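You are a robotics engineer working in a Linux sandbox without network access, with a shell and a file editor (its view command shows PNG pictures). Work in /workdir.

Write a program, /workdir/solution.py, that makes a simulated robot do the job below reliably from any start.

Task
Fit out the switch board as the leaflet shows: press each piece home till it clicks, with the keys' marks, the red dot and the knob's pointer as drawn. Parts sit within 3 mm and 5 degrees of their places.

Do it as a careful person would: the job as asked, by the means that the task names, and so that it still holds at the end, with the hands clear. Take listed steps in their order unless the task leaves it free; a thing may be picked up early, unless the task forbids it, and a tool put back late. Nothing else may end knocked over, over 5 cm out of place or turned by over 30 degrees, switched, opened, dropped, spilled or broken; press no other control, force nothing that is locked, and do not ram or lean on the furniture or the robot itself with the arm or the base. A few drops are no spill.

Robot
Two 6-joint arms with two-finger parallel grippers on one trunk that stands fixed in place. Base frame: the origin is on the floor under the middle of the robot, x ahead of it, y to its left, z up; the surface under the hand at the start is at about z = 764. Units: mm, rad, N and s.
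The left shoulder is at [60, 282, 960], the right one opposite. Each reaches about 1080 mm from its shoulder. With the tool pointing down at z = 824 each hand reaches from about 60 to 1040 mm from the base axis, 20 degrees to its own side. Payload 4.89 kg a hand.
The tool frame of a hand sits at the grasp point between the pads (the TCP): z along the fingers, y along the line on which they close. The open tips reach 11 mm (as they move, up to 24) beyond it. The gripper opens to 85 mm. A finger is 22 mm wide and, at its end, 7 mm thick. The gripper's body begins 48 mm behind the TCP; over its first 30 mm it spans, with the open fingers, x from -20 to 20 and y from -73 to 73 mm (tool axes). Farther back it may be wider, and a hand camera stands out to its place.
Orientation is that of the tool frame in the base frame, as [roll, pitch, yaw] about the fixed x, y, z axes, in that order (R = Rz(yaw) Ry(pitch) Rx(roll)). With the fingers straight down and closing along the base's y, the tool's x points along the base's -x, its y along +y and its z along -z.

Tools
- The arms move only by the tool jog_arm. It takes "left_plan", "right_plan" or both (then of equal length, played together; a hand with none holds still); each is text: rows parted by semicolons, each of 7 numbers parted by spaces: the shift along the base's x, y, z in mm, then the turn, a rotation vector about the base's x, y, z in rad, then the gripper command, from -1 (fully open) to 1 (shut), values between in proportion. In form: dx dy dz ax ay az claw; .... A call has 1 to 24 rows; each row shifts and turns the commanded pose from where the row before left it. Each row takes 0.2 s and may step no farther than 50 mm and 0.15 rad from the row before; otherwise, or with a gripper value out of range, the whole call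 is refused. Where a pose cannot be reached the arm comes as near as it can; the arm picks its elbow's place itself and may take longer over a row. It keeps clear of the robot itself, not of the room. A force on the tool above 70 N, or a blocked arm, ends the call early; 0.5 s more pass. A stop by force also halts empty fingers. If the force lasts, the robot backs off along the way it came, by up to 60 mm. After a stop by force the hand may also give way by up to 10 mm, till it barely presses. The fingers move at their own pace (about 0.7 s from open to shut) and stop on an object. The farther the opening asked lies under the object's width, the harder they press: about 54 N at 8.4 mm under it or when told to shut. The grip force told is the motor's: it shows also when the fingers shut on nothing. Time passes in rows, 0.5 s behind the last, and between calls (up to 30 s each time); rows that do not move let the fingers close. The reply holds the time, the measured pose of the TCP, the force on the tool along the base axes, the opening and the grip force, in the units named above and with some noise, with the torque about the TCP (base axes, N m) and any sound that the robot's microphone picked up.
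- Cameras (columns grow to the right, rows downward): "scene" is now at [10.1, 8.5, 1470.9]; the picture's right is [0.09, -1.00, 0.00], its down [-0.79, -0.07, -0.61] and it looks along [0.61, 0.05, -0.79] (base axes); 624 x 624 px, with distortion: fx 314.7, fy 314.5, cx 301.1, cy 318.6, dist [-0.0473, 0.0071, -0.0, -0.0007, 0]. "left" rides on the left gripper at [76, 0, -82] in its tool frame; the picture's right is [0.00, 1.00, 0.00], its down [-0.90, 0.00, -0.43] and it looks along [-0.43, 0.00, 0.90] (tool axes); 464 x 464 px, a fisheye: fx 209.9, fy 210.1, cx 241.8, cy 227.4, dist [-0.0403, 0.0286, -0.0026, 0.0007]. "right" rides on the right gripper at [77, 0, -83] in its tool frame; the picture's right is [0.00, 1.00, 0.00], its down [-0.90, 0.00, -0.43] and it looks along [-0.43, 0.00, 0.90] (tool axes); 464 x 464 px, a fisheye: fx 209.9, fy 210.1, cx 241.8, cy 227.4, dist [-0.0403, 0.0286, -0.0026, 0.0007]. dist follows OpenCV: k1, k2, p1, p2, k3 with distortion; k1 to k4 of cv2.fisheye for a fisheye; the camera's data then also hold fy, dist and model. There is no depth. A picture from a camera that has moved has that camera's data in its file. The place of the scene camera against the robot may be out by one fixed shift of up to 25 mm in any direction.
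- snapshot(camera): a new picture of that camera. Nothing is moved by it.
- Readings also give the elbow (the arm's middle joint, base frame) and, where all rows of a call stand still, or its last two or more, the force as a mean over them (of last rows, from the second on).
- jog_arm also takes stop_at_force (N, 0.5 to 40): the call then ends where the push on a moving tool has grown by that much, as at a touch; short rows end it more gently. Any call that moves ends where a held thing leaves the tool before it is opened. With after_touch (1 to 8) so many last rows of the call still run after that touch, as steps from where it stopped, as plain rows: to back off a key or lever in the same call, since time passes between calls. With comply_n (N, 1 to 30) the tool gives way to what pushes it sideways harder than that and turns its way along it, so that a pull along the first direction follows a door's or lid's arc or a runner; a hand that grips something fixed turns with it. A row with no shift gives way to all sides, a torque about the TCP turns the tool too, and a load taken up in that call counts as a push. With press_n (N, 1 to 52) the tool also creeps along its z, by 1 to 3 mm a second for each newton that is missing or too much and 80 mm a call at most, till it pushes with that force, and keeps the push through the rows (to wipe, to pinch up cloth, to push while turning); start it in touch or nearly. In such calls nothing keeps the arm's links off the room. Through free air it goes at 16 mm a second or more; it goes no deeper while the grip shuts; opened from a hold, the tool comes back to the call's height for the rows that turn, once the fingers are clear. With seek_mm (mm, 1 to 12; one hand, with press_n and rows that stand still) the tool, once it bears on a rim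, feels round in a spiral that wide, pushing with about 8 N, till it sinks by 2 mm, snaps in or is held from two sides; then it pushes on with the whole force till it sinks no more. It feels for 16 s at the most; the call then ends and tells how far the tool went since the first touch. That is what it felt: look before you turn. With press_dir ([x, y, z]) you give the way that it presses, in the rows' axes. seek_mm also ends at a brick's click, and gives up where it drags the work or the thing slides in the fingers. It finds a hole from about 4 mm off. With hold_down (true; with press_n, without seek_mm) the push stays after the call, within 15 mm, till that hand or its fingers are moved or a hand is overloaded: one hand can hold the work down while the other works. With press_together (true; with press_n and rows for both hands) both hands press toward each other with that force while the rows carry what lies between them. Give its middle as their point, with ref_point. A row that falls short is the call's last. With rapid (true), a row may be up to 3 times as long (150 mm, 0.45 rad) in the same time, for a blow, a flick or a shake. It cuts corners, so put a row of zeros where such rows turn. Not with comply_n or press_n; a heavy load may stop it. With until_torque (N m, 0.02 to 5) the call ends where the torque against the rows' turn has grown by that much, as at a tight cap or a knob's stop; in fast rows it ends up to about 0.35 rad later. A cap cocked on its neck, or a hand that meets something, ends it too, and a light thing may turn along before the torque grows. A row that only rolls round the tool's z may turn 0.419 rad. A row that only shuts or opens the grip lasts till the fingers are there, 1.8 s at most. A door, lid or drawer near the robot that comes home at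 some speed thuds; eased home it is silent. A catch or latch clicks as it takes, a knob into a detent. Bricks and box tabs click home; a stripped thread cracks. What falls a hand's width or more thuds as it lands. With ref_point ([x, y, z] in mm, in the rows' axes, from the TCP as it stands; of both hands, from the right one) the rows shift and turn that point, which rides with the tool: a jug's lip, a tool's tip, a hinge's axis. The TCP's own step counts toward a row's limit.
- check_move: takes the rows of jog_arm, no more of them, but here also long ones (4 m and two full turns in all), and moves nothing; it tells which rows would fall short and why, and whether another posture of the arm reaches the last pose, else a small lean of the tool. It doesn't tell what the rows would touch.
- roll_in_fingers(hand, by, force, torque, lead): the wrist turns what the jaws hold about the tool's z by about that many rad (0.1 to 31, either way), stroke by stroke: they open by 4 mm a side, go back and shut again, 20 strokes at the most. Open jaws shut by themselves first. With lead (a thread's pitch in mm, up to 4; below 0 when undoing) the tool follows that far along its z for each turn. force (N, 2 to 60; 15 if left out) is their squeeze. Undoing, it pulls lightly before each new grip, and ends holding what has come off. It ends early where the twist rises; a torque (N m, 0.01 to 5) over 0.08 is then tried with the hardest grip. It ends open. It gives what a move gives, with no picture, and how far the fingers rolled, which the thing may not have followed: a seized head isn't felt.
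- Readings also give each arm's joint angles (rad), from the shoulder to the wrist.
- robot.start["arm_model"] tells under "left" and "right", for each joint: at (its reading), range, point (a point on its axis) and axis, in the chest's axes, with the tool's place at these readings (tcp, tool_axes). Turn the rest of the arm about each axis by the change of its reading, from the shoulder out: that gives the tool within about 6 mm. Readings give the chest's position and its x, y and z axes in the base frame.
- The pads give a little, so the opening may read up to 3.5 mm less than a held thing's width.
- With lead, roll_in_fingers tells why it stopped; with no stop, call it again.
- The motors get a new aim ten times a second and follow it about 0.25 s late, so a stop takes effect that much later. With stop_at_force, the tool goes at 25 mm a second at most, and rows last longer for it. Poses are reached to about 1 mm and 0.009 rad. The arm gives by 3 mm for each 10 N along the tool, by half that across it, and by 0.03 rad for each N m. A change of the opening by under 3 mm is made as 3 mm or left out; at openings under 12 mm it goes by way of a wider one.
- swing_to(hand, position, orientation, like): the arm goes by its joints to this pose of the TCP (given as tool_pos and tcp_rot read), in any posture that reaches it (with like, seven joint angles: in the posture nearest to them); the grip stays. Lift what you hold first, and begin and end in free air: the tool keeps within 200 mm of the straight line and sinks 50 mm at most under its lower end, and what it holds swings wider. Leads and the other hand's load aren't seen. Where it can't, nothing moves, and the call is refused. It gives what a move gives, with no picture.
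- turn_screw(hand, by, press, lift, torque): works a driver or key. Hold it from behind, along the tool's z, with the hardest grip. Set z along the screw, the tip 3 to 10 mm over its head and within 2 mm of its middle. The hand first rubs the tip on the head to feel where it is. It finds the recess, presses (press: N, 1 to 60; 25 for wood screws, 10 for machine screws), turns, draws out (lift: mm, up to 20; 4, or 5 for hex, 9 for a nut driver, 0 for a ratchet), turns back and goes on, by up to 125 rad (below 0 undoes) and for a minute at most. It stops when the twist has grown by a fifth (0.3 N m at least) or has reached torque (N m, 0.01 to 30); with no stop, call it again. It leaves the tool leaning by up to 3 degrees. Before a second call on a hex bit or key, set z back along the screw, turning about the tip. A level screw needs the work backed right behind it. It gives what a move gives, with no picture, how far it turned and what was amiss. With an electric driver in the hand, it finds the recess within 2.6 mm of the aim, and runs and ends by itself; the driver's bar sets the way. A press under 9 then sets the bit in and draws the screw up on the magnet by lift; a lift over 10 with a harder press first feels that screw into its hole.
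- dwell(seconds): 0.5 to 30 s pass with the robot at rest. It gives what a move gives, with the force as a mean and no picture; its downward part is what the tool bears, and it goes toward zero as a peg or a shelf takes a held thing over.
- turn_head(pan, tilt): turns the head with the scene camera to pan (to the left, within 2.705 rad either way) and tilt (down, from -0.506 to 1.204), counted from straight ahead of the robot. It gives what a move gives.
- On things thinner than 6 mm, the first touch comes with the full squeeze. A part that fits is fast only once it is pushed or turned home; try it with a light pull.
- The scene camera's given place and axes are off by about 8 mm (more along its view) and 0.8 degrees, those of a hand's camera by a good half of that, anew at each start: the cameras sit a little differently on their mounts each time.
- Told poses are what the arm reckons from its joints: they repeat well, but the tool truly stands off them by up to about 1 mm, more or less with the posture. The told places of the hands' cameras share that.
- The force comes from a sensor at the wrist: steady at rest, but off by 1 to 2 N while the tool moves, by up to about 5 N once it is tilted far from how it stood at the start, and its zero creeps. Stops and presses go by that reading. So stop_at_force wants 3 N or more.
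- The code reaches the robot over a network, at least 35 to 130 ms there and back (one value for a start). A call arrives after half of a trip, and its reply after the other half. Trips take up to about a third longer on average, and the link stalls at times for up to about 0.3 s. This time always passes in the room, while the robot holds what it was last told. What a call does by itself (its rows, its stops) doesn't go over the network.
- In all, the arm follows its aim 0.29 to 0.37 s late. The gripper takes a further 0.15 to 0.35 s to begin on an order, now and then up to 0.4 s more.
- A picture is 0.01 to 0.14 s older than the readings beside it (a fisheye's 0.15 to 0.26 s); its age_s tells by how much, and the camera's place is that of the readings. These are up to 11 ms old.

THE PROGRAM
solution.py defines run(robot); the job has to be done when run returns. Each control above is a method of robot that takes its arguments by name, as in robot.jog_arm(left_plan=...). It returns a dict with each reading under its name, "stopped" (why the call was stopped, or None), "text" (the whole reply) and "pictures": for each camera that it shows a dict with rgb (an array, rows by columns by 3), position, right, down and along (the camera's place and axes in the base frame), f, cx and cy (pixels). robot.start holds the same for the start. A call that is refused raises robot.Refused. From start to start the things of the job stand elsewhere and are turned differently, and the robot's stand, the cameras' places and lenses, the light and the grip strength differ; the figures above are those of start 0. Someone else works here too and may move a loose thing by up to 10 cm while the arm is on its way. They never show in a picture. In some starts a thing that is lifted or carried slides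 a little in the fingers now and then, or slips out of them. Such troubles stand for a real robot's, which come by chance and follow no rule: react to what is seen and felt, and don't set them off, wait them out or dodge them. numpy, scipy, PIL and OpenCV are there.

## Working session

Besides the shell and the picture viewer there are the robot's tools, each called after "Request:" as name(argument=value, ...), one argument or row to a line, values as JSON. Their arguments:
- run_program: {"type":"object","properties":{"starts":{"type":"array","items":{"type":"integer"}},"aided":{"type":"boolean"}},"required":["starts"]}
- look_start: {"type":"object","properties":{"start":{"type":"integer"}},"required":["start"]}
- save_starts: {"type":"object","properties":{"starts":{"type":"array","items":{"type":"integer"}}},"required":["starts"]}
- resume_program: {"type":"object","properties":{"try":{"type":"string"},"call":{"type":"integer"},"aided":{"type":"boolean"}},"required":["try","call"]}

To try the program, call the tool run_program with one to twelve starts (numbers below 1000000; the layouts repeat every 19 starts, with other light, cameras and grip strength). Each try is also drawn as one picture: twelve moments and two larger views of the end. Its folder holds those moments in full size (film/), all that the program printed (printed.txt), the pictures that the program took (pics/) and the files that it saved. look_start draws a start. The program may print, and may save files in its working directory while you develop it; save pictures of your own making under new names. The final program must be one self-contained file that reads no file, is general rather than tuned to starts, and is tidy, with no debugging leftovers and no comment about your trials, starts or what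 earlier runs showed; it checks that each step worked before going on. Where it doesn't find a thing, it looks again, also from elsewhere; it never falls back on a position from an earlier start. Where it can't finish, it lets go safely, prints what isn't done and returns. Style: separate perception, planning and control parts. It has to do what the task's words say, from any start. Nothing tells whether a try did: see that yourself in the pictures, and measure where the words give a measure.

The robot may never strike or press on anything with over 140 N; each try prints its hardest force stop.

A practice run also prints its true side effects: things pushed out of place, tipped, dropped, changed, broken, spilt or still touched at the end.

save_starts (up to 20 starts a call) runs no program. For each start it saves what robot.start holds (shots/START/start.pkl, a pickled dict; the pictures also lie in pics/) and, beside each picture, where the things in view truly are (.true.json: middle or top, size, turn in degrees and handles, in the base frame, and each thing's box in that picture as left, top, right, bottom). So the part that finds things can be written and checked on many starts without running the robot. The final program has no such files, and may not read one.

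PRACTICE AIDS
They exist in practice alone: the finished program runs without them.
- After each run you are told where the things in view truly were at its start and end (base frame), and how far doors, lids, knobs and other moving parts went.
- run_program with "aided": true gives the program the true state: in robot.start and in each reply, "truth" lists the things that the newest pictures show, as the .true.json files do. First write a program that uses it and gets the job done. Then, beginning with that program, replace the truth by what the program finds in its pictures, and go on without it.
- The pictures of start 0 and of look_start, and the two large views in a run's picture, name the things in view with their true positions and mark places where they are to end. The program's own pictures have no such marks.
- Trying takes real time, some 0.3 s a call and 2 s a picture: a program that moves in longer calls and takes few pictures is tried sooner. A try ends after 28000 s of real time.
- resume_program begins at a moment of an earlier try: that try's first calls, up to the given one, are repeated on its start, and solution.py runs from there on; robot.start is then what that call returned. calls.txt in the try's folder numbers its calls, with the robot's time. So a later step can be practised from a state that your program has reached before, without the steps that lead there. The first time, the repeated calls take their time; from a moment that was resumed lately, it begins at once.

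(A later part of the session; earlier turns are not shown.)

```bash
cd /workdir && cat src/c_search.py
```

```text
# ----- the parts -------------------------------------------------------------

@dataclass(eq=False)
class Sighting:
    """A part as the pictures show it."""
    kind: Kind
    where: np.ndarray
    explained: float = 0.0     # colour evidence, summed over the area that the part shows
    fill: float = 0.0          # the same for each unit of that area, -2 to 2
    support: float = 0.0       # the share of its edges that were found
    leak: float = 0.0          # the share of its outline beyond which its colour goes on
    marked: float = 0.0        # above 0 where its marks show as they should, below where they are missing

    @property
    def centre(self):
        return apply(self.where, self.kind.shape.centre)

    @property
    def merit(self):
        return self.explained * (0.3 + self.support) * (1 - self.leak) * (1 + 0.6 * self.marked)

    @property
    def fitness(self):
        """Like the merit, for one known part, but of use also where its colour does not stand out."""
        return self.support + 0.25 * self.fill + 0.5 * self.marked - 0.5 * self.leak

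    @property
    def credible(self):
        return self.fill > 0.5 and self.support > 0.33 + max(self.leak - 0.1, 0)

    @property
    def body(self):
        return self.kind.shape, self.where


class Bench:
    """What is known of the board, the leaflet and the parts."""

    def __init__(self, board, leaflet):
        self.board, self.leaflet = board, leaflet
        self.loose = []
        self.filled = []

    def seat_pose(self, seat):
        return self.board @ pose(None, seat.position)

    @property
    def fitted(self):
        return [Sighting(seat.kind, self.seat_pose(seat)) for seat in self.filled]

    def missing(self, kind):
        return sum(seat.kind is kind and seat not in self.filled for seat in SEATS)

    def parts(self, without=None):
        return [s.body for s in self.fitted + self.loose if s is not without]

    def screens(self, without=None):
        """What may hide a part from a camera."""
        return [(FIXTURE, self.board)] + self.parts(without)

    def obstacles(self, without=None):
        return [(GROUND, self.board), (LEAFLET, self.leaflet)] + self.parts(without)

    @property
    def safe_level(self):
        """The height above which a hand and its load move freely."""
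        tops = [apply(where, shape.corners)[:, 2].max() for shape, where in self.parts()]
        return max([self.board[2, 3] + 22] + tops) + 18


def evidence_at(view, colours, points):
    u, v = np.clip(np.rint(view.project(points)).astype(int), 0, np.array(view.image.shape[1::-1]) - 1).T
    return view.evidence[colours, v, u].astype(float)


@lru_cache(maxsize=None)
def mark_samples(kind):
    """Points on a part's marks and on the face around them, their normal, and the step in colour between the two."""
    points, normals, _, owner = kind.shape.surface
    samples = []
    for index in range(len(kind.shape.solids) - kind.marks, len(kind.shape.solids)):
        mark = kind.shape.solids[index]
        normal = np.eye(3)[np.ptp(mark.points, axis=0).argmin()]
        normal = normal * np.sign(normal @ (mark.points.mean(0) - kind.shape.centre))
        facing = normals @ normal > 0.9
        on = points[facing & (owner == index)]
        on = 0.75 * on + 0.25 * on.mean(0)
        apart = np.linalg.norm(points[:, None] - on, axis=2).min(1)
        around = facing & (owner != index) & (apart > 2.5) & (apart < 5.5)
        shades = [PALETTE[colour][2] for colour in (mark.colour, kind.shape.colours[owner[around][0]])]
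        step = np.subtract(*(tone_and_hue(np.array(s[len(s) // 2]) / 255) for s in shades)) * (1, 2, 2)
        samples.append((on, points[around], normal, step * (1, 2, 2) / (step @ step)))
    return samples


def mark_contrast(kind, where, views, others, held):
    """How clearly a part's marks stand out where they should: 0.5 at best, below 0 where they are missing."""
    total, weight = 0.0, 0.25
    for view, (on, around, normal, step) in itertools.product(views, mark_samples(kind)):
        on, around = apply(where, on), apply(where, around)
        facing = unit(view.eye - on[0]) @ where[:3, :3] @ normal
        if facing > 0.25:
            hiding = [*others, (kind.shape, shifted(where, -0.9 * where[:3, :3] @ normal))]
            on, around = (p[view.shows(p, hiding, held)] for p in (on, around))
            if len(on) > 3 and len(around) > 5:
                inner, outer = (np.array(tone_and_hue(view.sample(view.image, view.project(p)))) for p in (on, around))
                total += facing * np.clip((inner.mean(1) - np.median(outer, axis=1)) @ step - 0.2, -0.25, 0.5)
                weight += facing
    return total / weight


def appraise(kind, where, views, others=(), held=False):
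    """How well a part at a pose agrees with the views."""
    total, area, leaks = 0.0, 1e-6, [[]]
    for view in views:
        eye = apply(inverse(where), view.eye)
        points, colours, areas = kind.shape.visible_surface(eye)
        seen = view.shows(apply(where, points), others, held)
        total += areas[seen] @ evidence_at(view, colours[seen], apply(where, points[seen]))
        area += areas[seen].sum()
        points, _, out, _ = kind.shape.visible_edges(eye)
        inner, beyond = kind.shape.colour_along(points - out, eye), points + 3 * out
        rim = (inner >= 0) & (kind.shape.colour_along(beyond, eye) < 0) & view.shows(apply(where, beyond), others, held)
        leaks.append(evidence_at(view, inner[rim], apply(where, beyond[rim])) > 0.5)
    leaks = np.concatenate(leaks)
    return Sighting(kind, where, total / len(views), total / area,
                    edge_support(kind.shape, where, views, others, held)[0], leaks.sum() / max(len(leaks), 1),
                    mark_contrast(kind, where, views, others, held))


def spiral_directions(count):
    k = np.arange(count) + 0.5
    z, angle = 1 - 2 * k / count, k * np.pi * (3 - np.sqrt(5))
    return np.c_[np.sqrt(1 - z * z) * np.cos(angle), np.sqrt(1 - z * z) * np.sin(angle), z]


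SIGHT_LINES = spiral_directions(160)


@lru_cache(maxsize=None)
def templates(kind, count=80):
    """For each line of sight: points spread over what a part shows, their colours, the area of each."""
    rows = []
    for line in SIGHT_LINES:
        points, colours, areas = kind.shape.visible_surface(kind.shape.centre + 200 * line)
        order = np.argsort(colours + np.random.default_rng(0).random(len(colours)))
        chosen = order[np.searchsorted(np.cumsum(areas[order]), (np.arange(count) + 0.5) * areas.sum() / count)]
        rows.append((points[chosen] - kind.shape.centre, colours[chosen], areas.sum() / count))
    return [np.array(column) for column in zip(*rows)]


def template_scores(kind, rotations, centres, shifts, views):
    """The colour evidence for a part turned by each rotation about each centre and moved by each shift."""
    points, colours, areas = templates(kind)
    scores = np.zeros((len(rotations), len(shifts)), np.float32)
    middle = centres.mean(0)
    for view in views:
        rows, columns = view.image.shape[:2]
        line = (np.einsum("nij,ni->nj", rotations, view.eye - centres) @ SIGHT_LINES.T).argmax(1)
        pixels = np.rint(view.project(points[line] @ rotations.transpose(0, 2, 1) + centres[:, None])).astype(np.int32)
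        moves = np.rint(view.project(middle + shifts) - view.project(middle)).astype(np.int32)
        index = ((colours[line] * rows + pixels[..., 1]) * columns + pixels[..., 0]).astype(np.int32)
        evidence = (view.evidence * view.clear).astype(np.float32).ravel()
        for k, (du, dv) in enumerate(moves):
            scores[:, k] += evidence.take(index + (dv * columns + du), mode="clip").sum(1) * areas[line]
    return scores / len(views)


@lru_cache(maxsize=None)
def resting_turns(kind, tilted):
    """The ways in which a part can lie on a level top, or else lean on an edge."""
    downs = [-Z, Z, X] + ([] if kind.round else [Y]) + ([-Y, -X] if kind.symmetry == 1 else [])
    leans = [np.eye(3)] + [turn(0.4 * turn(k * np.pi / 3 * Z) @ X) for k in range(6 * tilted)]
    turns = []
    for down in downs:
        repeats = (kind.symmetry or 18) if down[2] else 1
        turns += [lean @ turn(yaw * Z) @ levelling(down, -Z) for lean in leans
                  for yaw in np.arange(18 // repeats) * np.pi / 9]
    return np.array(turns)


def levels_under(board, spot, radius):
    """The heights of the tops that lie within a radius of a spot."""
    local = apply(inverse(board), spot)[:2]
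    levels = set()
    for solid in [TABLE_TOP] + FURNITURE:
        low, high = solid.points.min(0), solid.points.max(0)
        inside = np.minimum(local - low[:2], high[:2] - local).min()
        if inside > radius:
            levels = {level for level in levels if level >= WOOD_LEVEL and high[2] < -1}
        if inside > -radius:
            levels.add(high[2])
    return board[2, 3] + np.array(sorted(levels or {TABLE_LEVEL}))


def first_guesses(kind, spot, views, board, count=5):
    """The resting poses near a spot that best match the colours in the views, with their scores."""
    levels = levels_under(board, spot, 22)
    turns = resting_turns(kind, len(levels) > 1)
    heights = -(turns[:, 2] @ (kind.shape.corners - kind.shape.centre).T).min(1)
    steps = np.arange(-12, 13, 4.0)
    shifts = np.array(list(itertools.product(steps, steps, levels - levels[0])))
    centres = np.c_[np.tile(spot[:2], (len(turns), 1)), levels[0] + heights]
    scores = template_scores(kind, turns, centres, shifts, views)
    best, guesses = scores.max(1), []
    while len(guesses) < count and best.max() > 0:
        k = best.argmax()
        centre = centres[k] + shifts[scores[k].argmax()]
        guesses.append((best[k], pose(turns[k], centre - turns[k] @ kind.shape.centre)))
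        best[(turns[:, 2] @ turns[k, 2] > 0.95) & (turns[:, :, 2] @ turns[k, :, 2] > 0.8)] = 0
    return guesses


def look_alikes(kind, where):
    """Poses in which a part has nearly the same outline."""
    if kind is KNOB:
        turns = [flip @ turn(k * np.pi / 12 * Z) for flip in (np.eye(3), turn(np.pi * X)) for k in range(24)]
    elif kind in (REGULATOR, SOCKET):
        turns = [turn(k * np.pi / 2 * Z) for k in range(1, 4 // kind.symmetry)]
    else:
        turns = [turn(np.pi * Z)] if kind.symmetry == 1 else [turn(np.pi * X)] if kind is FUSE else []
    return [where @ pose(t, kind.shape.centre - t @ kind.shape.centre) for t in turns]


def pin_down(kind, start, views, others, stages=COARSE + FINE, spread=None, held=False):
    """The sighting that is reached from a rough pose; a spread is the stiffness that ties it to that pose."""
    prior = None if spread is None else (start, spread)
    return appraise(kind, fit_pose(kind.shape, start, views, stages, others, prior, held), views, others, held)


def settle_turn(sighting, views, others, spread=None, held=False, doubt=0.0):
    """Choose between the poses that differ only in small marks; a rival has to be fitter by more than a doubt."""
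    kind = sighting.kind
    rivals = look_alikes(kind, sighting.where)
    if kind is KNOB:
        rivals = [max(side, key=lambda where: mark_contrast(kind, where, views, others, held))
                  for side in (rivals[:24], rivals[24:])]
    rivals = [pin_down(kind, where, views, others, WIDE[2:], spread, held) for where in rivals]
    best = max(rivals, key=lambda s: s.fitness, default=sighting)
    return best if best.fitness > sighting.fitness + doubt else sighting


def distinct(sightings):
    """The sightings that do not repeat an earlier one."""
    kept = []
    for s in sightings:
        if not any(s.kind is k.kind and np.all(distance_between(s.where, k.where) < np.array([2, 0.1])) for k in kept):
            kept.append(s)
    return kept


def levelled(sighting, views, others, board):
    """Lay a part flat on the top that is under it, unless the views show that it leans."""
    shape, rotation = sighting.kind.shape, sighting.where[:3, :3]
    axis = rotation[:, np.abs(rotation[2]).argmax()]
    if sighting.kind.round and abs(rotation[2, 2]) < 0.7:
        axis = Z - rotation[:, 2] * rotation[2, 2]
    axis = axis * np.sign(axis[2])
    if angle_between(axis, Z) > 0.35:
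        return sighting
    rotation = levelling(axis) @ rotation
    flat = pose(rotation, sighting.centre - rotation @ shape.centre)
    drop = min(levels_under(board, sighting.centre, 15) - apply(flat, shape.corners)[:, 2].min(), key=abs)
    rests = abs(drop) < 6
    flat = pin_down(sighting.kind, shifted(flat, rests * drop * Z), views, others, WIDE[2:],
                    stiffness((5, 5, 0.1 if rests else 5), (0.001, 0.001, 0.2)))
    return flat if flat.merit > 0.94 * sighting.merit else sighting


def overlaps(sighting, bodies):
    """Whether a sighting claims much of the room that other things take up."""
    points = apply(sighting.where, sighting.kind.shape.surface[0][::8])
    return any((shape.depth_inside(apply(inverse(where), points)) > 1.5).mean() > 0.12 for shape, where in bodies)


def views_of(spot, views, screens, count=3):
    """Views that show the space around a spot from near by and from different sides."""
    probes = spot + np.array(list(itertools.product((-14, 0, 14), (-14, 0, 14), (0, 10))))
    shares = {view: view.shows(probes, screens).mean() for view in views}
    left, chosen = [view for view in views if shares[view] > 0.6], []

    def worth(view):
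        apart = min([0.6] + [angle_between(view.eye - spot, c.eye - spot) for c in chosen])
        return shares[view] ** 2 * np.sqrt(apart) / np.linalg.norm(view.eye - spot)

    while left and len(chosen) < count:
        chosen.append(max(left, key=worth))
        left = [view for view in left if angle_between(view.eye - spot, chosen[-1].eye - spot) > 0.2]
    return chosen


def likely_spots(views, board, xs, ys, screens):
    """Places on the table at which all views show the colours of some part, the likeliest first."""
    cell = 4.0
    grid = level_grid(np.eye(4), np.arange(xs[0], xs[1], cell), np.arange(ys[0], ys[1], cell), TABLE_LEVEL)
    for solid in (FURNITURE[0], FURNITURE[-1]):
        low, high = solid.points.min(0), solid.points.max(0)
        grid[((grid[..., :2] > low[:2]) & (grid[..., :2] < high[:2])).all(2), 2] = high[2]
    points = apply(board, grid + (0, 0, 12)).reshape(-1, 3)
    total, weight = np.zeros(len(points)), np.full(len(points), 1e-3)
    for view in views:
        strongest = np.delete(view.evidence, (CHROME, BRASS), axis=0).max(0).astype(np.float32)
        nearness = view.shows(points, screens) * (200 / np.linalg.norm(points - view.eye, axis=1)) ** 4
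        total += nearness * view.sample(np.clip(strongest, 0, 1), view.project(points))
        weight += nearness
    share = ndimage.gaussian_filter((total / weight).reshape(grid.shape[:2]), 7 / cell)
    peaks = np.flatnonzero((share == ndimage.maximum_filter(share, 5)) & (share > 0.4))
    return points[peaks[np.argsort(-share.ravel()[peaks])]]


def identify(spot, views, board, kinds, others):
    """The sighting that best explains what some views show at a spot."""
    guesses = sorted(((score, kind, where) for kind in kinds for score, where in first_guesses(kind, spot, views, board)),
                     key=lambda guess: -guess[0])
    trials = [pin_down(kind, where, views, others) for score, kind, where in guesses[:7] if score > 0.7 * guesses[0][0]]
    trials = distinct(sorted(trials, key=lambda s: -s.merit))[:5]
    trials = [levelled(settle_turn(s, views, others), views, others, board) for s in trials
              if s.fill > 0.3 and s.merit > 0.6 * trials[0].merit]
    return max(trials, key=lambda s: s.merit, default=None)


def find_parts(views, bench, xs, ys):
    """Sightings of parts that are still wanted, in a region of the board's frame."""
    board, fitted, found = bench.board, bench.fitted, []
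    kinds = [kind for kind in KINDS if bench.missing(kind)]
    screens = [(BOX, board), (LEAFLET, bench.leaflet)]
    for spot in likely_spots(views, board, xs, ys, screens):
        known = [s.body for s in fitted + found]
        if any(shape.depth_inside(apply(inverse(where), [spot]))[0] > -4 for shape, where in known):
            continue
        near = views_of(spot, views, screens + [s.body for s in fitted])
        if len(near) > 1:
            best = identify(spot, near, board, kinds, [(FIXTURE, board)] + known)
            if best is not None and best.credible:
                found.append(best)
    kept = []
    for sighting in sorted(found, key=lambda s: -s.merit):
        if not overlaps(sighting, [s.body for s in fitted + kept]):
            kept.append(sighting)
    return kept


def still_there(sighting, view, others):
    """Whether a newer view shows a part where it was sighted, as far as it shows that place."""
    points = apply(sighting.where, sighting.kind.shape.surface[0][::10])
    if view.shows(points, others).mean() < 0.25:
        return True
    seen = pin_down(sighting.kind, sighting.where, [view], others, FINE, stiffness(0.5, 0.02))
    return seen.fill > 0.1 and seen.support > 0.3


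def refine(sighting, views, bench):
    """The pose of a part once it is brought into line with closer views."""
    others = bench.screens(sighting)
    better = pin_down(sighting.kind, sighting.where, views, others, FINE)
    return levelled(settle_turn(better, views, others, doubt=0.02), views, others, bench.board).where


def find_held(kind, expected, tool, views, others):
    """A part between the jaws.  It may have slid and turned along the pads from where it is expected."""
    axes = tool[:3, :3]
    along_pads = stiffness((4.0, 1.0, 4.0), (0.04, 0.2, 0.04), axes)
    centre = apply(expected, kind.shape.centre)
    turns = np.array([turn(angle * axes[:, 1]) @ expected[:3, :3] for angle in np.arange(-0.8, 0.81, 0.1)])
    steps = np.arange(-15, 15.1, 1.5)
    shifts = np.array([x * axes[:, 0] + z * axes[:, 2] for x in steps for z in steps])
    scores = template_scores(kind, turns, np.tile(centre, (len(turns), 1)), shifts, views)
    k, j = np.unravel_index(scores.argmax(), scores.shape)
    guess = pose(turns[k], centre + shifts[j] - turns[k] @ kind.shape.centre)
    trials = [(expected, FINE), (shifted(expected, -4 * Z), WIDE[1:])]
    trials += itertools.product((expected, guess), (WIDE[1:], COARSE[2:] + FINE))
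    best = max((pin_down(kind, start, views, others, stages, along_pads, True) for start, stages in trials),
               key=lambda s: s.fitness)
    return settle_turn(best, views, others, along_pads, True, doubt=0.04)


def find_seated(kind, home, views, others, held=False):
    """The part that stands in a seat, home or not, if it is turned as it should be."""
    along = stiffness((0.3, 0.3, 3.0), 0.01)
    seen = max((pin_down(kind, shifted(home, height * Z), views, others, WIDE[2:], along, held)
                for height in (0, 2.5, 5, 8)), key=lambda s: s.support)
    shift, angle = distance_between(shifted(home, (seen.where[2, 3] - home[2, 3]) * Z), seen.where)
    if seen.support < 0.35 or shift > 2.5 or angle > 0.1:
        return None
    return None if settle_turn(seen, views, others, along, held, 0.05).marked > seen.marked + 0.2 else seen
```

```bash
cd /workdir && cat src/c_perception.py
```

```text
# =============================================================================
# Perception
# =============================================================================

class View:
    """A picture with its camera, and the grippers that may stand in it as (shape, pose) pairs, its own first."""

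    def __init__(self, picture, mount=None, hands=()):
        axes = np.c_[picture["right"], picture["down"], picture["along"]]
        self.told = pose(Rotation.from_matrix(axes).as_matrix(), picture["position"])
        self.pose = self.told if mount is None else self.told @ mount
        self.focal = np.array([picture["f"], picture.get("fy", picture["f"])])
        self.middle = np.array([picture["cx"], picture["cy"]])
        self.distortion = np.r_[picture.get("dist", []), np.zeros(5)]
        self.fisheye = picture.get("model") == "fisheye"
        self.image = np.asarray(picture["rgb"], np.float32) / 255
        self.hands = list(hands)
        self.evidence = None

    @property
    def eye(self):
        return self.pose[:3, 3]

    def project(self, points, camera=None):
        camera = self.pose if camera is None else camera
        local = (points - camera[:3, 3]) @ camera[:3, :3]
        flat, depth, k = local[..., :2], local[..., 2:], self.distortion
        if self.fisheye:
            radius = np.sqrt(flat[..., :1] ** 2 + flat[..., 1:] ** 2) + 1e-9
            angle = np.minimum(np.arctan2(radius, depth), 1.5)
            a2 = angle * angle
            flat = flat * (angle * (1 + a2 * (k[0] + a2 * (k[1] + a2 * (k[2] + a2 * k[3])))) / radius)
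        else:
            flat = np.clip(flat / np.maximum(depth, 1e-3), -2, 2)
            r2 = (flat * flat).sum(-1, keepdims=True)
            skew = k[[3, 2]]
            flat = flat * (1 + r2 * (k[0] + r2 * (k[1] + r2 * k[4])) + 2 * (flat @ skew)[..., None]) + r2 * skew
        return flat * self.focal + self.middle

    @property
    def rays(self):
        """For every second pixel of a fisheye, the direction in which it looks, in the camera's axes."""
        rows, columns = self.image.shape[:2]
        flat = (np.mgrid[0.5:columns:2, 0.5:rows:2].T - self.middle) / self.focal
        radius = np.linalg.norm(flat, axis=2, keepdims=True)
        angles = np.linspace(0, 1.5, 200)
        radii = angles * np.polyval(np.r_[self.distortion[3::-1], 1], angles ** 2)
        angle = np.interp(radius, np.maximum.accumulate(radii), angles)
        return np.dstack([unit(flat) * np.sin(angle), np.cos(angle)])

    @cached_property
    def field(self):
        """The pixels that the lens covers."""
        rows, columns = self.image.shape[:2]
        inside = np.zeros((rows, columns), np.uint8)
        inside[4:-4, 4:-4] = 1
        if self.fisheye:
            v, u = np.mgrid[:rows, :columns]
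            lit = ndimage.binary_fill_holes(cv2.blur(self.image.max(2), (5, 5)) > 0.05)
            near = np.hypot(u - self.middle[0], v - self.middle[1]) < 0.44 * columns
            inside &= cv2.erode((lit | near).astype(np.uint8), np.ones((11, 11), np.uint8))
        return inside

    @cached_property
    def covered(self):
        """The pixels on or next to a gripper."""
        covered = np.zeros_like(self.field)
        for shape, tool in self.hands:
            for solid in shape.solids:
                if ((apply(tool, solid.points) - self.eye) @ self.pose[:3, 2]).min() > 0:
                    self.paint(covered, solid, tool, 1)
        if self.hands:
            covered[int(self.middle[1] + 0.62 * self.focal[1]):] = 1
        return cv2.dilate(covered, np.ones((9, 9), np.uint8))

    @cached_property
    def clear(self):
        return self.field * (1 - self.covered)

    def paint(self, canvas, solid, where, value):
        """Fill in the outline of a solid."""
        if solid.rim is None:
            corners = solid.points[solid.hull.vertices]
            t = np.linspace(0, 1, 9)[:, None, None, None]
            solid.rim = (corners[:, None] * t + corners[None] * (1 - t)).reshape(-1, 3)
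        outline = cv2.convexHull(np.int32(self.project(apply(where, solid.rim)) * 8))
        cv2.fillConvexPoly(canvas, outline, value, shift=3)

    def sample(self, image, pixels, mode=cv2.INTER_LINEAR):
        pixels = np.asarray(pixels, np.float32)
        count = pixels.size // 2
        padded = np.zeros((-(-max(count, 1) // 1024) * 1024, 2), np.float32)
        padded[:count] = pixels.reshape(-1, 2)
        values = cv2.remap(image, padded.reshape(-1, 1024, 2), None, mode)
        return values.reshape(-1, *image.shape[2:])[:count].reshape(pixels.shape[:-1] + image.shape[2:])

    def shows(self, points, others=(), held=False):
        """Which points are in plain sight; others are (shape, pose) pairs that may hide them."""
        seen = self.sample(self.field if held else self.clear, self.project(points), cv2.INTER_NEAREST) > 0
        if len(points) == 0:
            return seen
        if held:
            others = [*others, *self.hands]
        middle = points.mean(0)
        spread, sight = np.linalg.norm(points - middle, axis=1).max(), unit(self.eye - middle)
        for shape, where in others:
            aside = apply(where, shape.centre) - middle
            if np.linalg.norm(aside - sight * max(aside @ sight, 0)) < spread + shape.reach:
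                local = inverse(where)
                seen &= ~shape.hides(apply(local, points), apply(local, self.eye), margin=0.7)
        return seen


# ----- colours ---------------------------------------------------------------

def tone_and_hue(rgb):
    red, green, blue = np.moveaxis(np.log(np.minimum(rgb, 1) + np.float32(0.04)), -1, 0)
    return (red + green + blue) / 3, red - green, blue - green


def colour_chance(values, colour, gain):
    """How well a colour of the palette explains pixels with given tones and hues."""
    tone, warmth, blueness = values
    scatter_w, scatter_b, shades = PALETTE[colour]
    tones = np.linspace(-3.3, 0.1, 86)
    grain = (0.003 / np.exp(tones)) ** 2
    known, known_w, known_b = tone_and_hue(ndimage.zoom(np.array(shades) / 255, (4, 1), order=1) * gain)
    beyond = np.maximum(np.maximum(known[0] - tones, tones - known[-1]), 0)
    spread_w, spread_b = np.sqrt(scatter_w ** 2 + grain), np.sqrt(scatter_b ** 2 + grain)
    peak = np.exp(-(beyond / 0.25) ** 2) / (spread_w * spread_b * (known[-1] - known[0] + 0.5))
    table = np.float32([np.interp(tones, known, known_w), np.interp(tones, known, known_b), spread_w, spread_b, peak])
    table = table[:, np.rint((tone - tones[0]) / (tones[1] - tones[0])).astype(np.intp)]
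    misfit = ((warmth - table[0]) / table[2]) ** 2 + ((blueness - table[1]) / table[3]) ** 2
    return table[4] / (1 + misfit / 6) ** 4


def backdrop(view, bench):
    """The colour that each pixel would show of the bare table and board."""
    rays = view.rays @ view.pose[:3, :3].T
    labels, nearest = np.full(rays.shape[:2], UNKNOWN, np.int8), np.full(rays.shape[:2], np.inf)
    for solids, where in (([TABLE_TOP, *FURNITURE, *COVER.solids], bench.board), (LEAFLET.solids, bench.leaflet)):
        eye, local = apply(inverse(where), view.eye), rays @ where[:3, :3]
        for solid in solids:
            low, high = ((bound - eye) / local for bound in (solid.points.min(0), solid.points.max(0)))
            enter, leave = np.minimum(low, high).max(2), np.maximum(low, high).min(2)
            hit = (enter < leave) & (leave > 0) & (enter < nearest)
            labels[hit], nearest[hit] = solid.colour, enter[hit]
    return cv2.resize(labels, view.image.shape[1::-1], interpolation=cv2.INTER_NEAREST)


def light_gain(view, labels):
    """How much brighter than in the palette a view shows things, in each channel."""
    gains, weights = [np.full(3, 0.3)], [1e-3]
    for colour, (middle, steadiness) in MIDDLE_TONES.items():
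        pixels = view.image[(labels == colour) & (view.clear > 0)][::5]
        if len(pixels) > 150:
            shade = np.median(pixels[:, 1]) + 0.01
            median = shade * np.median((pixels + 0.01) / (pixels[:, 1:2] + 0.01), axis=0) - 0.01
            if median.max() < 0.95:
                gains.append(np.log(np.maximum(median, 0.01) * 255 / middle))
                weights.append(steadiness * min(len(pixels), 600))
    return np.exp(np.average(gains, axis=0, weights=weights))


def weigh_colours(view, bench):
    """Note in a view how much better each part's colour explains each pixel than what is known to be there."""
    labels = backdrop(view, bench)
    gain = light_gain(view, labels)
    values = tone_and_hue(cv2.GaussianBlur(view.image, (0, 0), 0.6))
    chances = np.array([colour_chance(values, colour, gain) for colour in range(len(PALETTE))])
    expected = np.uint8([labels == colour for colour in range(len(PALETTE))])
    expected[WOOD] |= expected[WALNUT]
    expected[PLATE] |= expected[PIT]
    expected[DARK] = view.covered
    for part in bench.fitted:
        for solid in part.kind.shape.solids:
            view.paint(expected[solid.colour], solid, part.where, 1)
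    ground = np.max([chance * cv2.dilate(area, np.ones((7, 7), np.uint8)) for chance, area in zip(chances, expected)], 0)
    chances = chances[:WOOD] + 1.5
    rivals = 0.3 * np.maximum(np.log(chances / chances.max(0)), -5)
    evidence = np.minimum(np.log(chances / (ground + 3)), np.where(labels == UNKNOWN, 0.4, 2))
    view.evidence = np.clip(evidence + rivals, -2, 2).astype(np.float16) * view.field


# ----- edges -----------------------------------------------------------------

@dataclass
class Marks:
    """Points of a shape, each with the line in a picture on which it was found."""
    points: np.ndarray
    pixels: np.ndarray
    normals: np.ndarray
    weights: np.ndarray


def expected_edges(view, shape, where, others, held):
    """Visible edge samples: points, their outward directions, outline flags, pixels and pixel normals."""
    points, along, out, outline = shape.visible_edges(apply(inverse(where), view.eye))
    seen = view.shows(apply(where, points), others, held)
    points, along, out, outline = points[seen], along[seen], out[seen], outline[seen]
    pixels, ahead, beside = view.project(apply(where, [points, points + 0.5 * along, points + 0.5 * out]))
    normals = unit((ahead - pixels)[:, ::-1] * (-1, 1))
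    normals *= np.where(((beside - pixels) * normals).sum(1) < 0, -1, 1)[:, None]
    return points, out, outline, pixels, normals


def sharp_marks(view, shape, where, radius, others=(), held=False):
    """Find each edge as a peak of the picture's gradient within a radius of pixels."""
    points, _, outline, pixels, normals = expected_edges(view, shape, where, others, held)
    steps = np.arange(-np.ceil(2 * radius) - 2, np.ceil(2 * radius) + 2.5) / 2
    along = np.array([-0.8, 0, 0.8])[:, None, None, None] * (normals[:, None, ::-1] * (-1, 1))
    profile = view.sample(view.image, pixels[:, None] + steps[:, None] * normals[:, None] + along,
                          cv2.INTER_CUBIC).mean(0)
    slope = np.linalg.norm(profile[:, 2:] - profile[:, :-2], axis=2)
    peak = (slope[:, 1:-1] >= slope[:, :-2]) & (slope[:, 1:-1] >= slope[:, 2:])
    merit = peak * np.sqrt(slope[:, 1:-1]) * np.exp(-(steps[2:-2] / radius) ** 2)
    best, rows = merit.argmax(1), np.arange(len(points))
    before, top, after = (slope[rows, best + k] for k in range(3))
    offset = steps[best + 2] + 0.25 * (before - after) / np.minimum(before - 2 * top + after, -1e-9)
    found = merit.max(1) > 0
    weights = found * np.clip((top - 0.025) / 0.08, 0, 1) * np.where(outline, 1.0, 0.5)
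    return Marks(points, pixels + np.where(found, offset, 0)[:, None] * normals, normals, weights)


def colour_marks(view, shape, where, radius, others=(), held=False):
    """Find each edge between two colours as the place where one gives way to the other."""
    points, out, _, pixels, normals = expected_edges(view, shape, where, others, held)
    eye = apply(inverse(where), view.eye)
    inner, outer = (shape.colour_along(points + 0.7 * side * out, eye) for side in (-1, 1))
    use = (inner != outer) & (inner >= 0) & (inner != CHROME)
    points, pixels, normals, inner, outer = points[use], pixels[use], normals[use], inner[use], outer[use]
    steps = np.arange(-np.ceil(radius) - 1.5, np.ceil(radius) + 2)
    spots = np.rint(pixels[:, None] + steps[:, None] * normals[:, None]).astype(int)
    u, v = np.clip(spots, 0, np.array(view.image.shape[1::-1]) - 1).transpose(2, 0, 1)
    behind = np.where(outer[:, None] < 0, 0, view.evidence[outer[:, None], v, u])
    gain = np.cumsum(np.clip(view.evidence[inner[:, None], v, u] - behind, -1.5, 1.5), axis=1)
    places = steps[:-1] + 0.5
    merit = gain[:, :-1] - 1.5 * (places / radius) ** 2
    chance = np.exp(merit - merit.max(1, keepdims=True))
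    chance /= chance.sum(1, keepdims=True)
    offset = chance @ places
    top = gain[np.arange(len(points)), merit.argmax(1)]
    stepped = np.clip(np.minimum(top - np.minimum(gain.min(1), 0), top - gain[:, -1] + 1) / 2.5, 0.15, 1)
    weights = stepped / (1 + 0.5 * (chance @ places ** 2 - offset ** 2))
    return Marks(points, pixels + offset[:, None] * normals, normals, weights)


def linearise(view, marks, where):
    """How far marks lie from their lines, and how that changes as the pose is nudged."""
    points = apply(where, marks.points)
    pixels = view.project(points + np.r_[[(0, 0, 0)], 0.1 * np.eye(3)][:, None])
    gaps = ((pixels - marks.pixels) * marks.normals).sum(2)
    slope = (gaps[1:] - gaps[0]).T / 0.1
    return gaps[0], np.c_[slope, np.cross(points - where[:3, 3], slope)]


def stiffness(shift, rotation, axes=np.eye(3)):
    """The information matrix of a pose that is known to within given spreads along given axes."""
    both = np.kron(np.eye(2), axes)
    return both @ np.diag(1 / np.r_[np.ones(3) * shift, np.ones(3) * rotation] ** 2) @ both.T


COARSE = ((colour_marks, 9), (colour_marks, 7), (colour_marks, 5), (colour_marks, 4), (colour_marks, 3))
FINE = ((sharp_marks, 2.2), (sharp_marks, 1.6), (sharp_marks, 1.2))
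WIDE = ((sharp_marks, 7), (sharp_marks, 4.5), (sharp_marks, 3)) + FINE


def fit_pose(shape, start, views, stages, others=(), prior=None, held=False):
    """Move a shape till its edges lie on those in the views; a prior is a pose and its stiffness."""
    where, damping = start, stiffness(6.0, 0.3)
    for finder, radius in stages:
        marks = [finder(view, shape, where, radius, others, held) for view in views]
        lines = [linearise(view, m, where) for view, m in zip(views, marks)]
        gaps, slopes = (np.concatenate([line[k] for line in lines]) for k in range(2))
        weights = np.concatenate([m.weights for m in marks]) / max(1.0, radius / 2.5) ** 2
        hold, pull = damping, np.zeros(6)
        if prior is not None:
            hold, pull = hold + prior[1], prior[1] @ offset_between(where, prior[0])
        step = np.zeros(6)
        for width in (0.9, 0.6, 0.45, 0.35, 0.35):
            trust = weights / (1 + ((gaps + slopes @ step) / (width * radius)) ** 2) ** 2
            step = np.linalg.solve(slopes.T @ (trust[:, None] * slopes) + hold, pull - slopes.T @ (trust * gaps))
        where = nudged(where, step)
    return where


def edge_support(shape, where, views, others=(), held=False):
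    """The share of a shape's visible edges that the views bear out, and how many there are."""
    found, count = 0.0, 0
    for view in views:
        marks = sharp_marks(view, shape, where, 1.5, others, held)
        gaps = linearise(view, marks, where)[0]
        found += (np.minimum(2 * marks.weights, 1) * np.exp(-(gaps / 0.8) ** 2)).sum()
        count += len(gaps)
    return found / max(count, 1), count


# ----- the board -------------------------------------------------------------

def level_grid(where, xs, ys, level):
    """Points of a level plane, in rows along x and columns along y."""
    x, y = np.meshgrid(xs, ys, indexing="ij")
    return apply(where, np.dstack([x, y, np.full(x.shape, level)]))


def spot_board(view, middle, reach, yaws):
    """The pose at which the cover plate's pattern best matches a view, and how well it does."""
    cell = 2.0
    flat = level_grid(np.eye(4), np.arange(-78, 79, cell), np.arange(-118, 119, cell), 0.02)
    pattern = COVER.colour_along(flat.reshape(-1, 3), 1e5 * Z) == PLATE
    pattern = cv2.blur(pattern.reshape(flat.shape[:2]).astype(np.float32), (2, 2), anchor=(0, 0))
    xs, ys = np.arange(-reach - 78, reach + 79, cell), np.arange(-reach - 118, reach + 119, cell)
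    best = (None, -1.0)
    for yaw in yaws:
        around = pose(turn(yaw * Z), middle)
        seen = view.sample(view.image[..., 1], view.project(level_grid(around, xs, ys, 0)))
        match = cv2.matchTemplate(seen, pattern, cv2.TM_CCOEFF_NORMED)
        i, j = np.unravel_index(match.argmax(), match.shape)
        if match[i, j] > best[1]:
            best = (around @ pose(None, (i * cell - reach, j * cell - reach, 0)), float(match[i, j]))
    return best


def yaw_of(p):
    return float(np.arctan2(p[1, 0], p[0, 0]))


def calibrate(views, board):
    """From views of the bare plate: the camera's offset on its mount, the board's pose, the misfit in pixels."""
    sightings = []
    for view in views:
        where, match = spot_board(view, board[:3, 3], 40, yaw_of(board) + np.radians([-2, 0, 2]))
        where = fit_pose(COVER, where, [view], WIDE)
        support, count = edge_support(COVER, where, [view])
        if support > 0.5 and count > 120:
            sightings.append((view, sharp_marks(view, COVER, where, 1.2)))
    if len(sightings) < 3:
        return None

    def unpack(x):
        return nudged(np.eye(4), x[:6]), nudged(board, np.r_[x[6:9], 0, 0, x[9]])

    def gaps(x):
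        mount, where = unpack(x)
        return np.concatenate([((view.project(apply(where, m.points), view.told @ mount) - m.pixels)
                                * m.normals).sum(1)[m.weights > 0.4] for view, m in sightings])

    def misfit(x):
        return np.r_[gaps(x), x[:3] / 3, x[3:6] / 0.008, 2 * x[8]]

    x = least_squares(misfit, np.zeros(10), x_scale="jac").x
    x = least_squares(misfit, x, x_scale="jac", loss="soft_l1", f_scale=0.5).x
    return (*unpack(x), float(np.median(np.abs(gaps(x)))))


def spot_leaflet(view, board):
    """The leaflet's pose behind the board: the stretch of its plane that is printed on and has a border at each end."""
    cell = 3.0
    ys, heights = np.meshgrid(np.arange(-480, 481, cell), np.arange(15, 250, cell))
    face = apply(board, np.dstack([200 + 0.5 * heights, ys, TABLE_LEVEL + heights]))
    tone = tone_and_hue(view.sample(view.image, view.project(face)))[0]
    half = int(LEAFLET_WIDTH / 2 / cell)
    printed = ndimage.uniform_filter1d(np.minimum(np.abs(np.diff(tone, axis=0)), 0.06).mean(0), 2 * half)
    border = np.median((np.roll(tone, -2, axis=1) - np.roll(tone, 2, axis=1))[len(tone) // 2:], axis=0)
    border = np.clip(border, -0.15, 0.15)
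    score = printed + 0.01 * (np.roll(border, half) - np.roll(border, -half))
    return board @ pose(None, (0, ys[0, half + score[half:-half].argmax()], 0))


def track_board(view, board, others):
    """The board's pose as one view shows it, or None if it is nowhere near the given one."""
    spread = stiffness((4.0, 4.0, 0.6), (0.0005, 0.0005, 0.02))
    best, most = None, 0.35
    for shift in itertools.product((0, -7, 7), (0, -7, 7), (0,)):
        start = shifted(board, shift)
        where = fit_pose(COVER, start, [view], WIDE, others, (start, spread))
        support, count = edge_support(COVER, where, [view], others)
        if support > most and count > 50:
            best, most = where, support
        if most > 0.6:
            break
    return best
```

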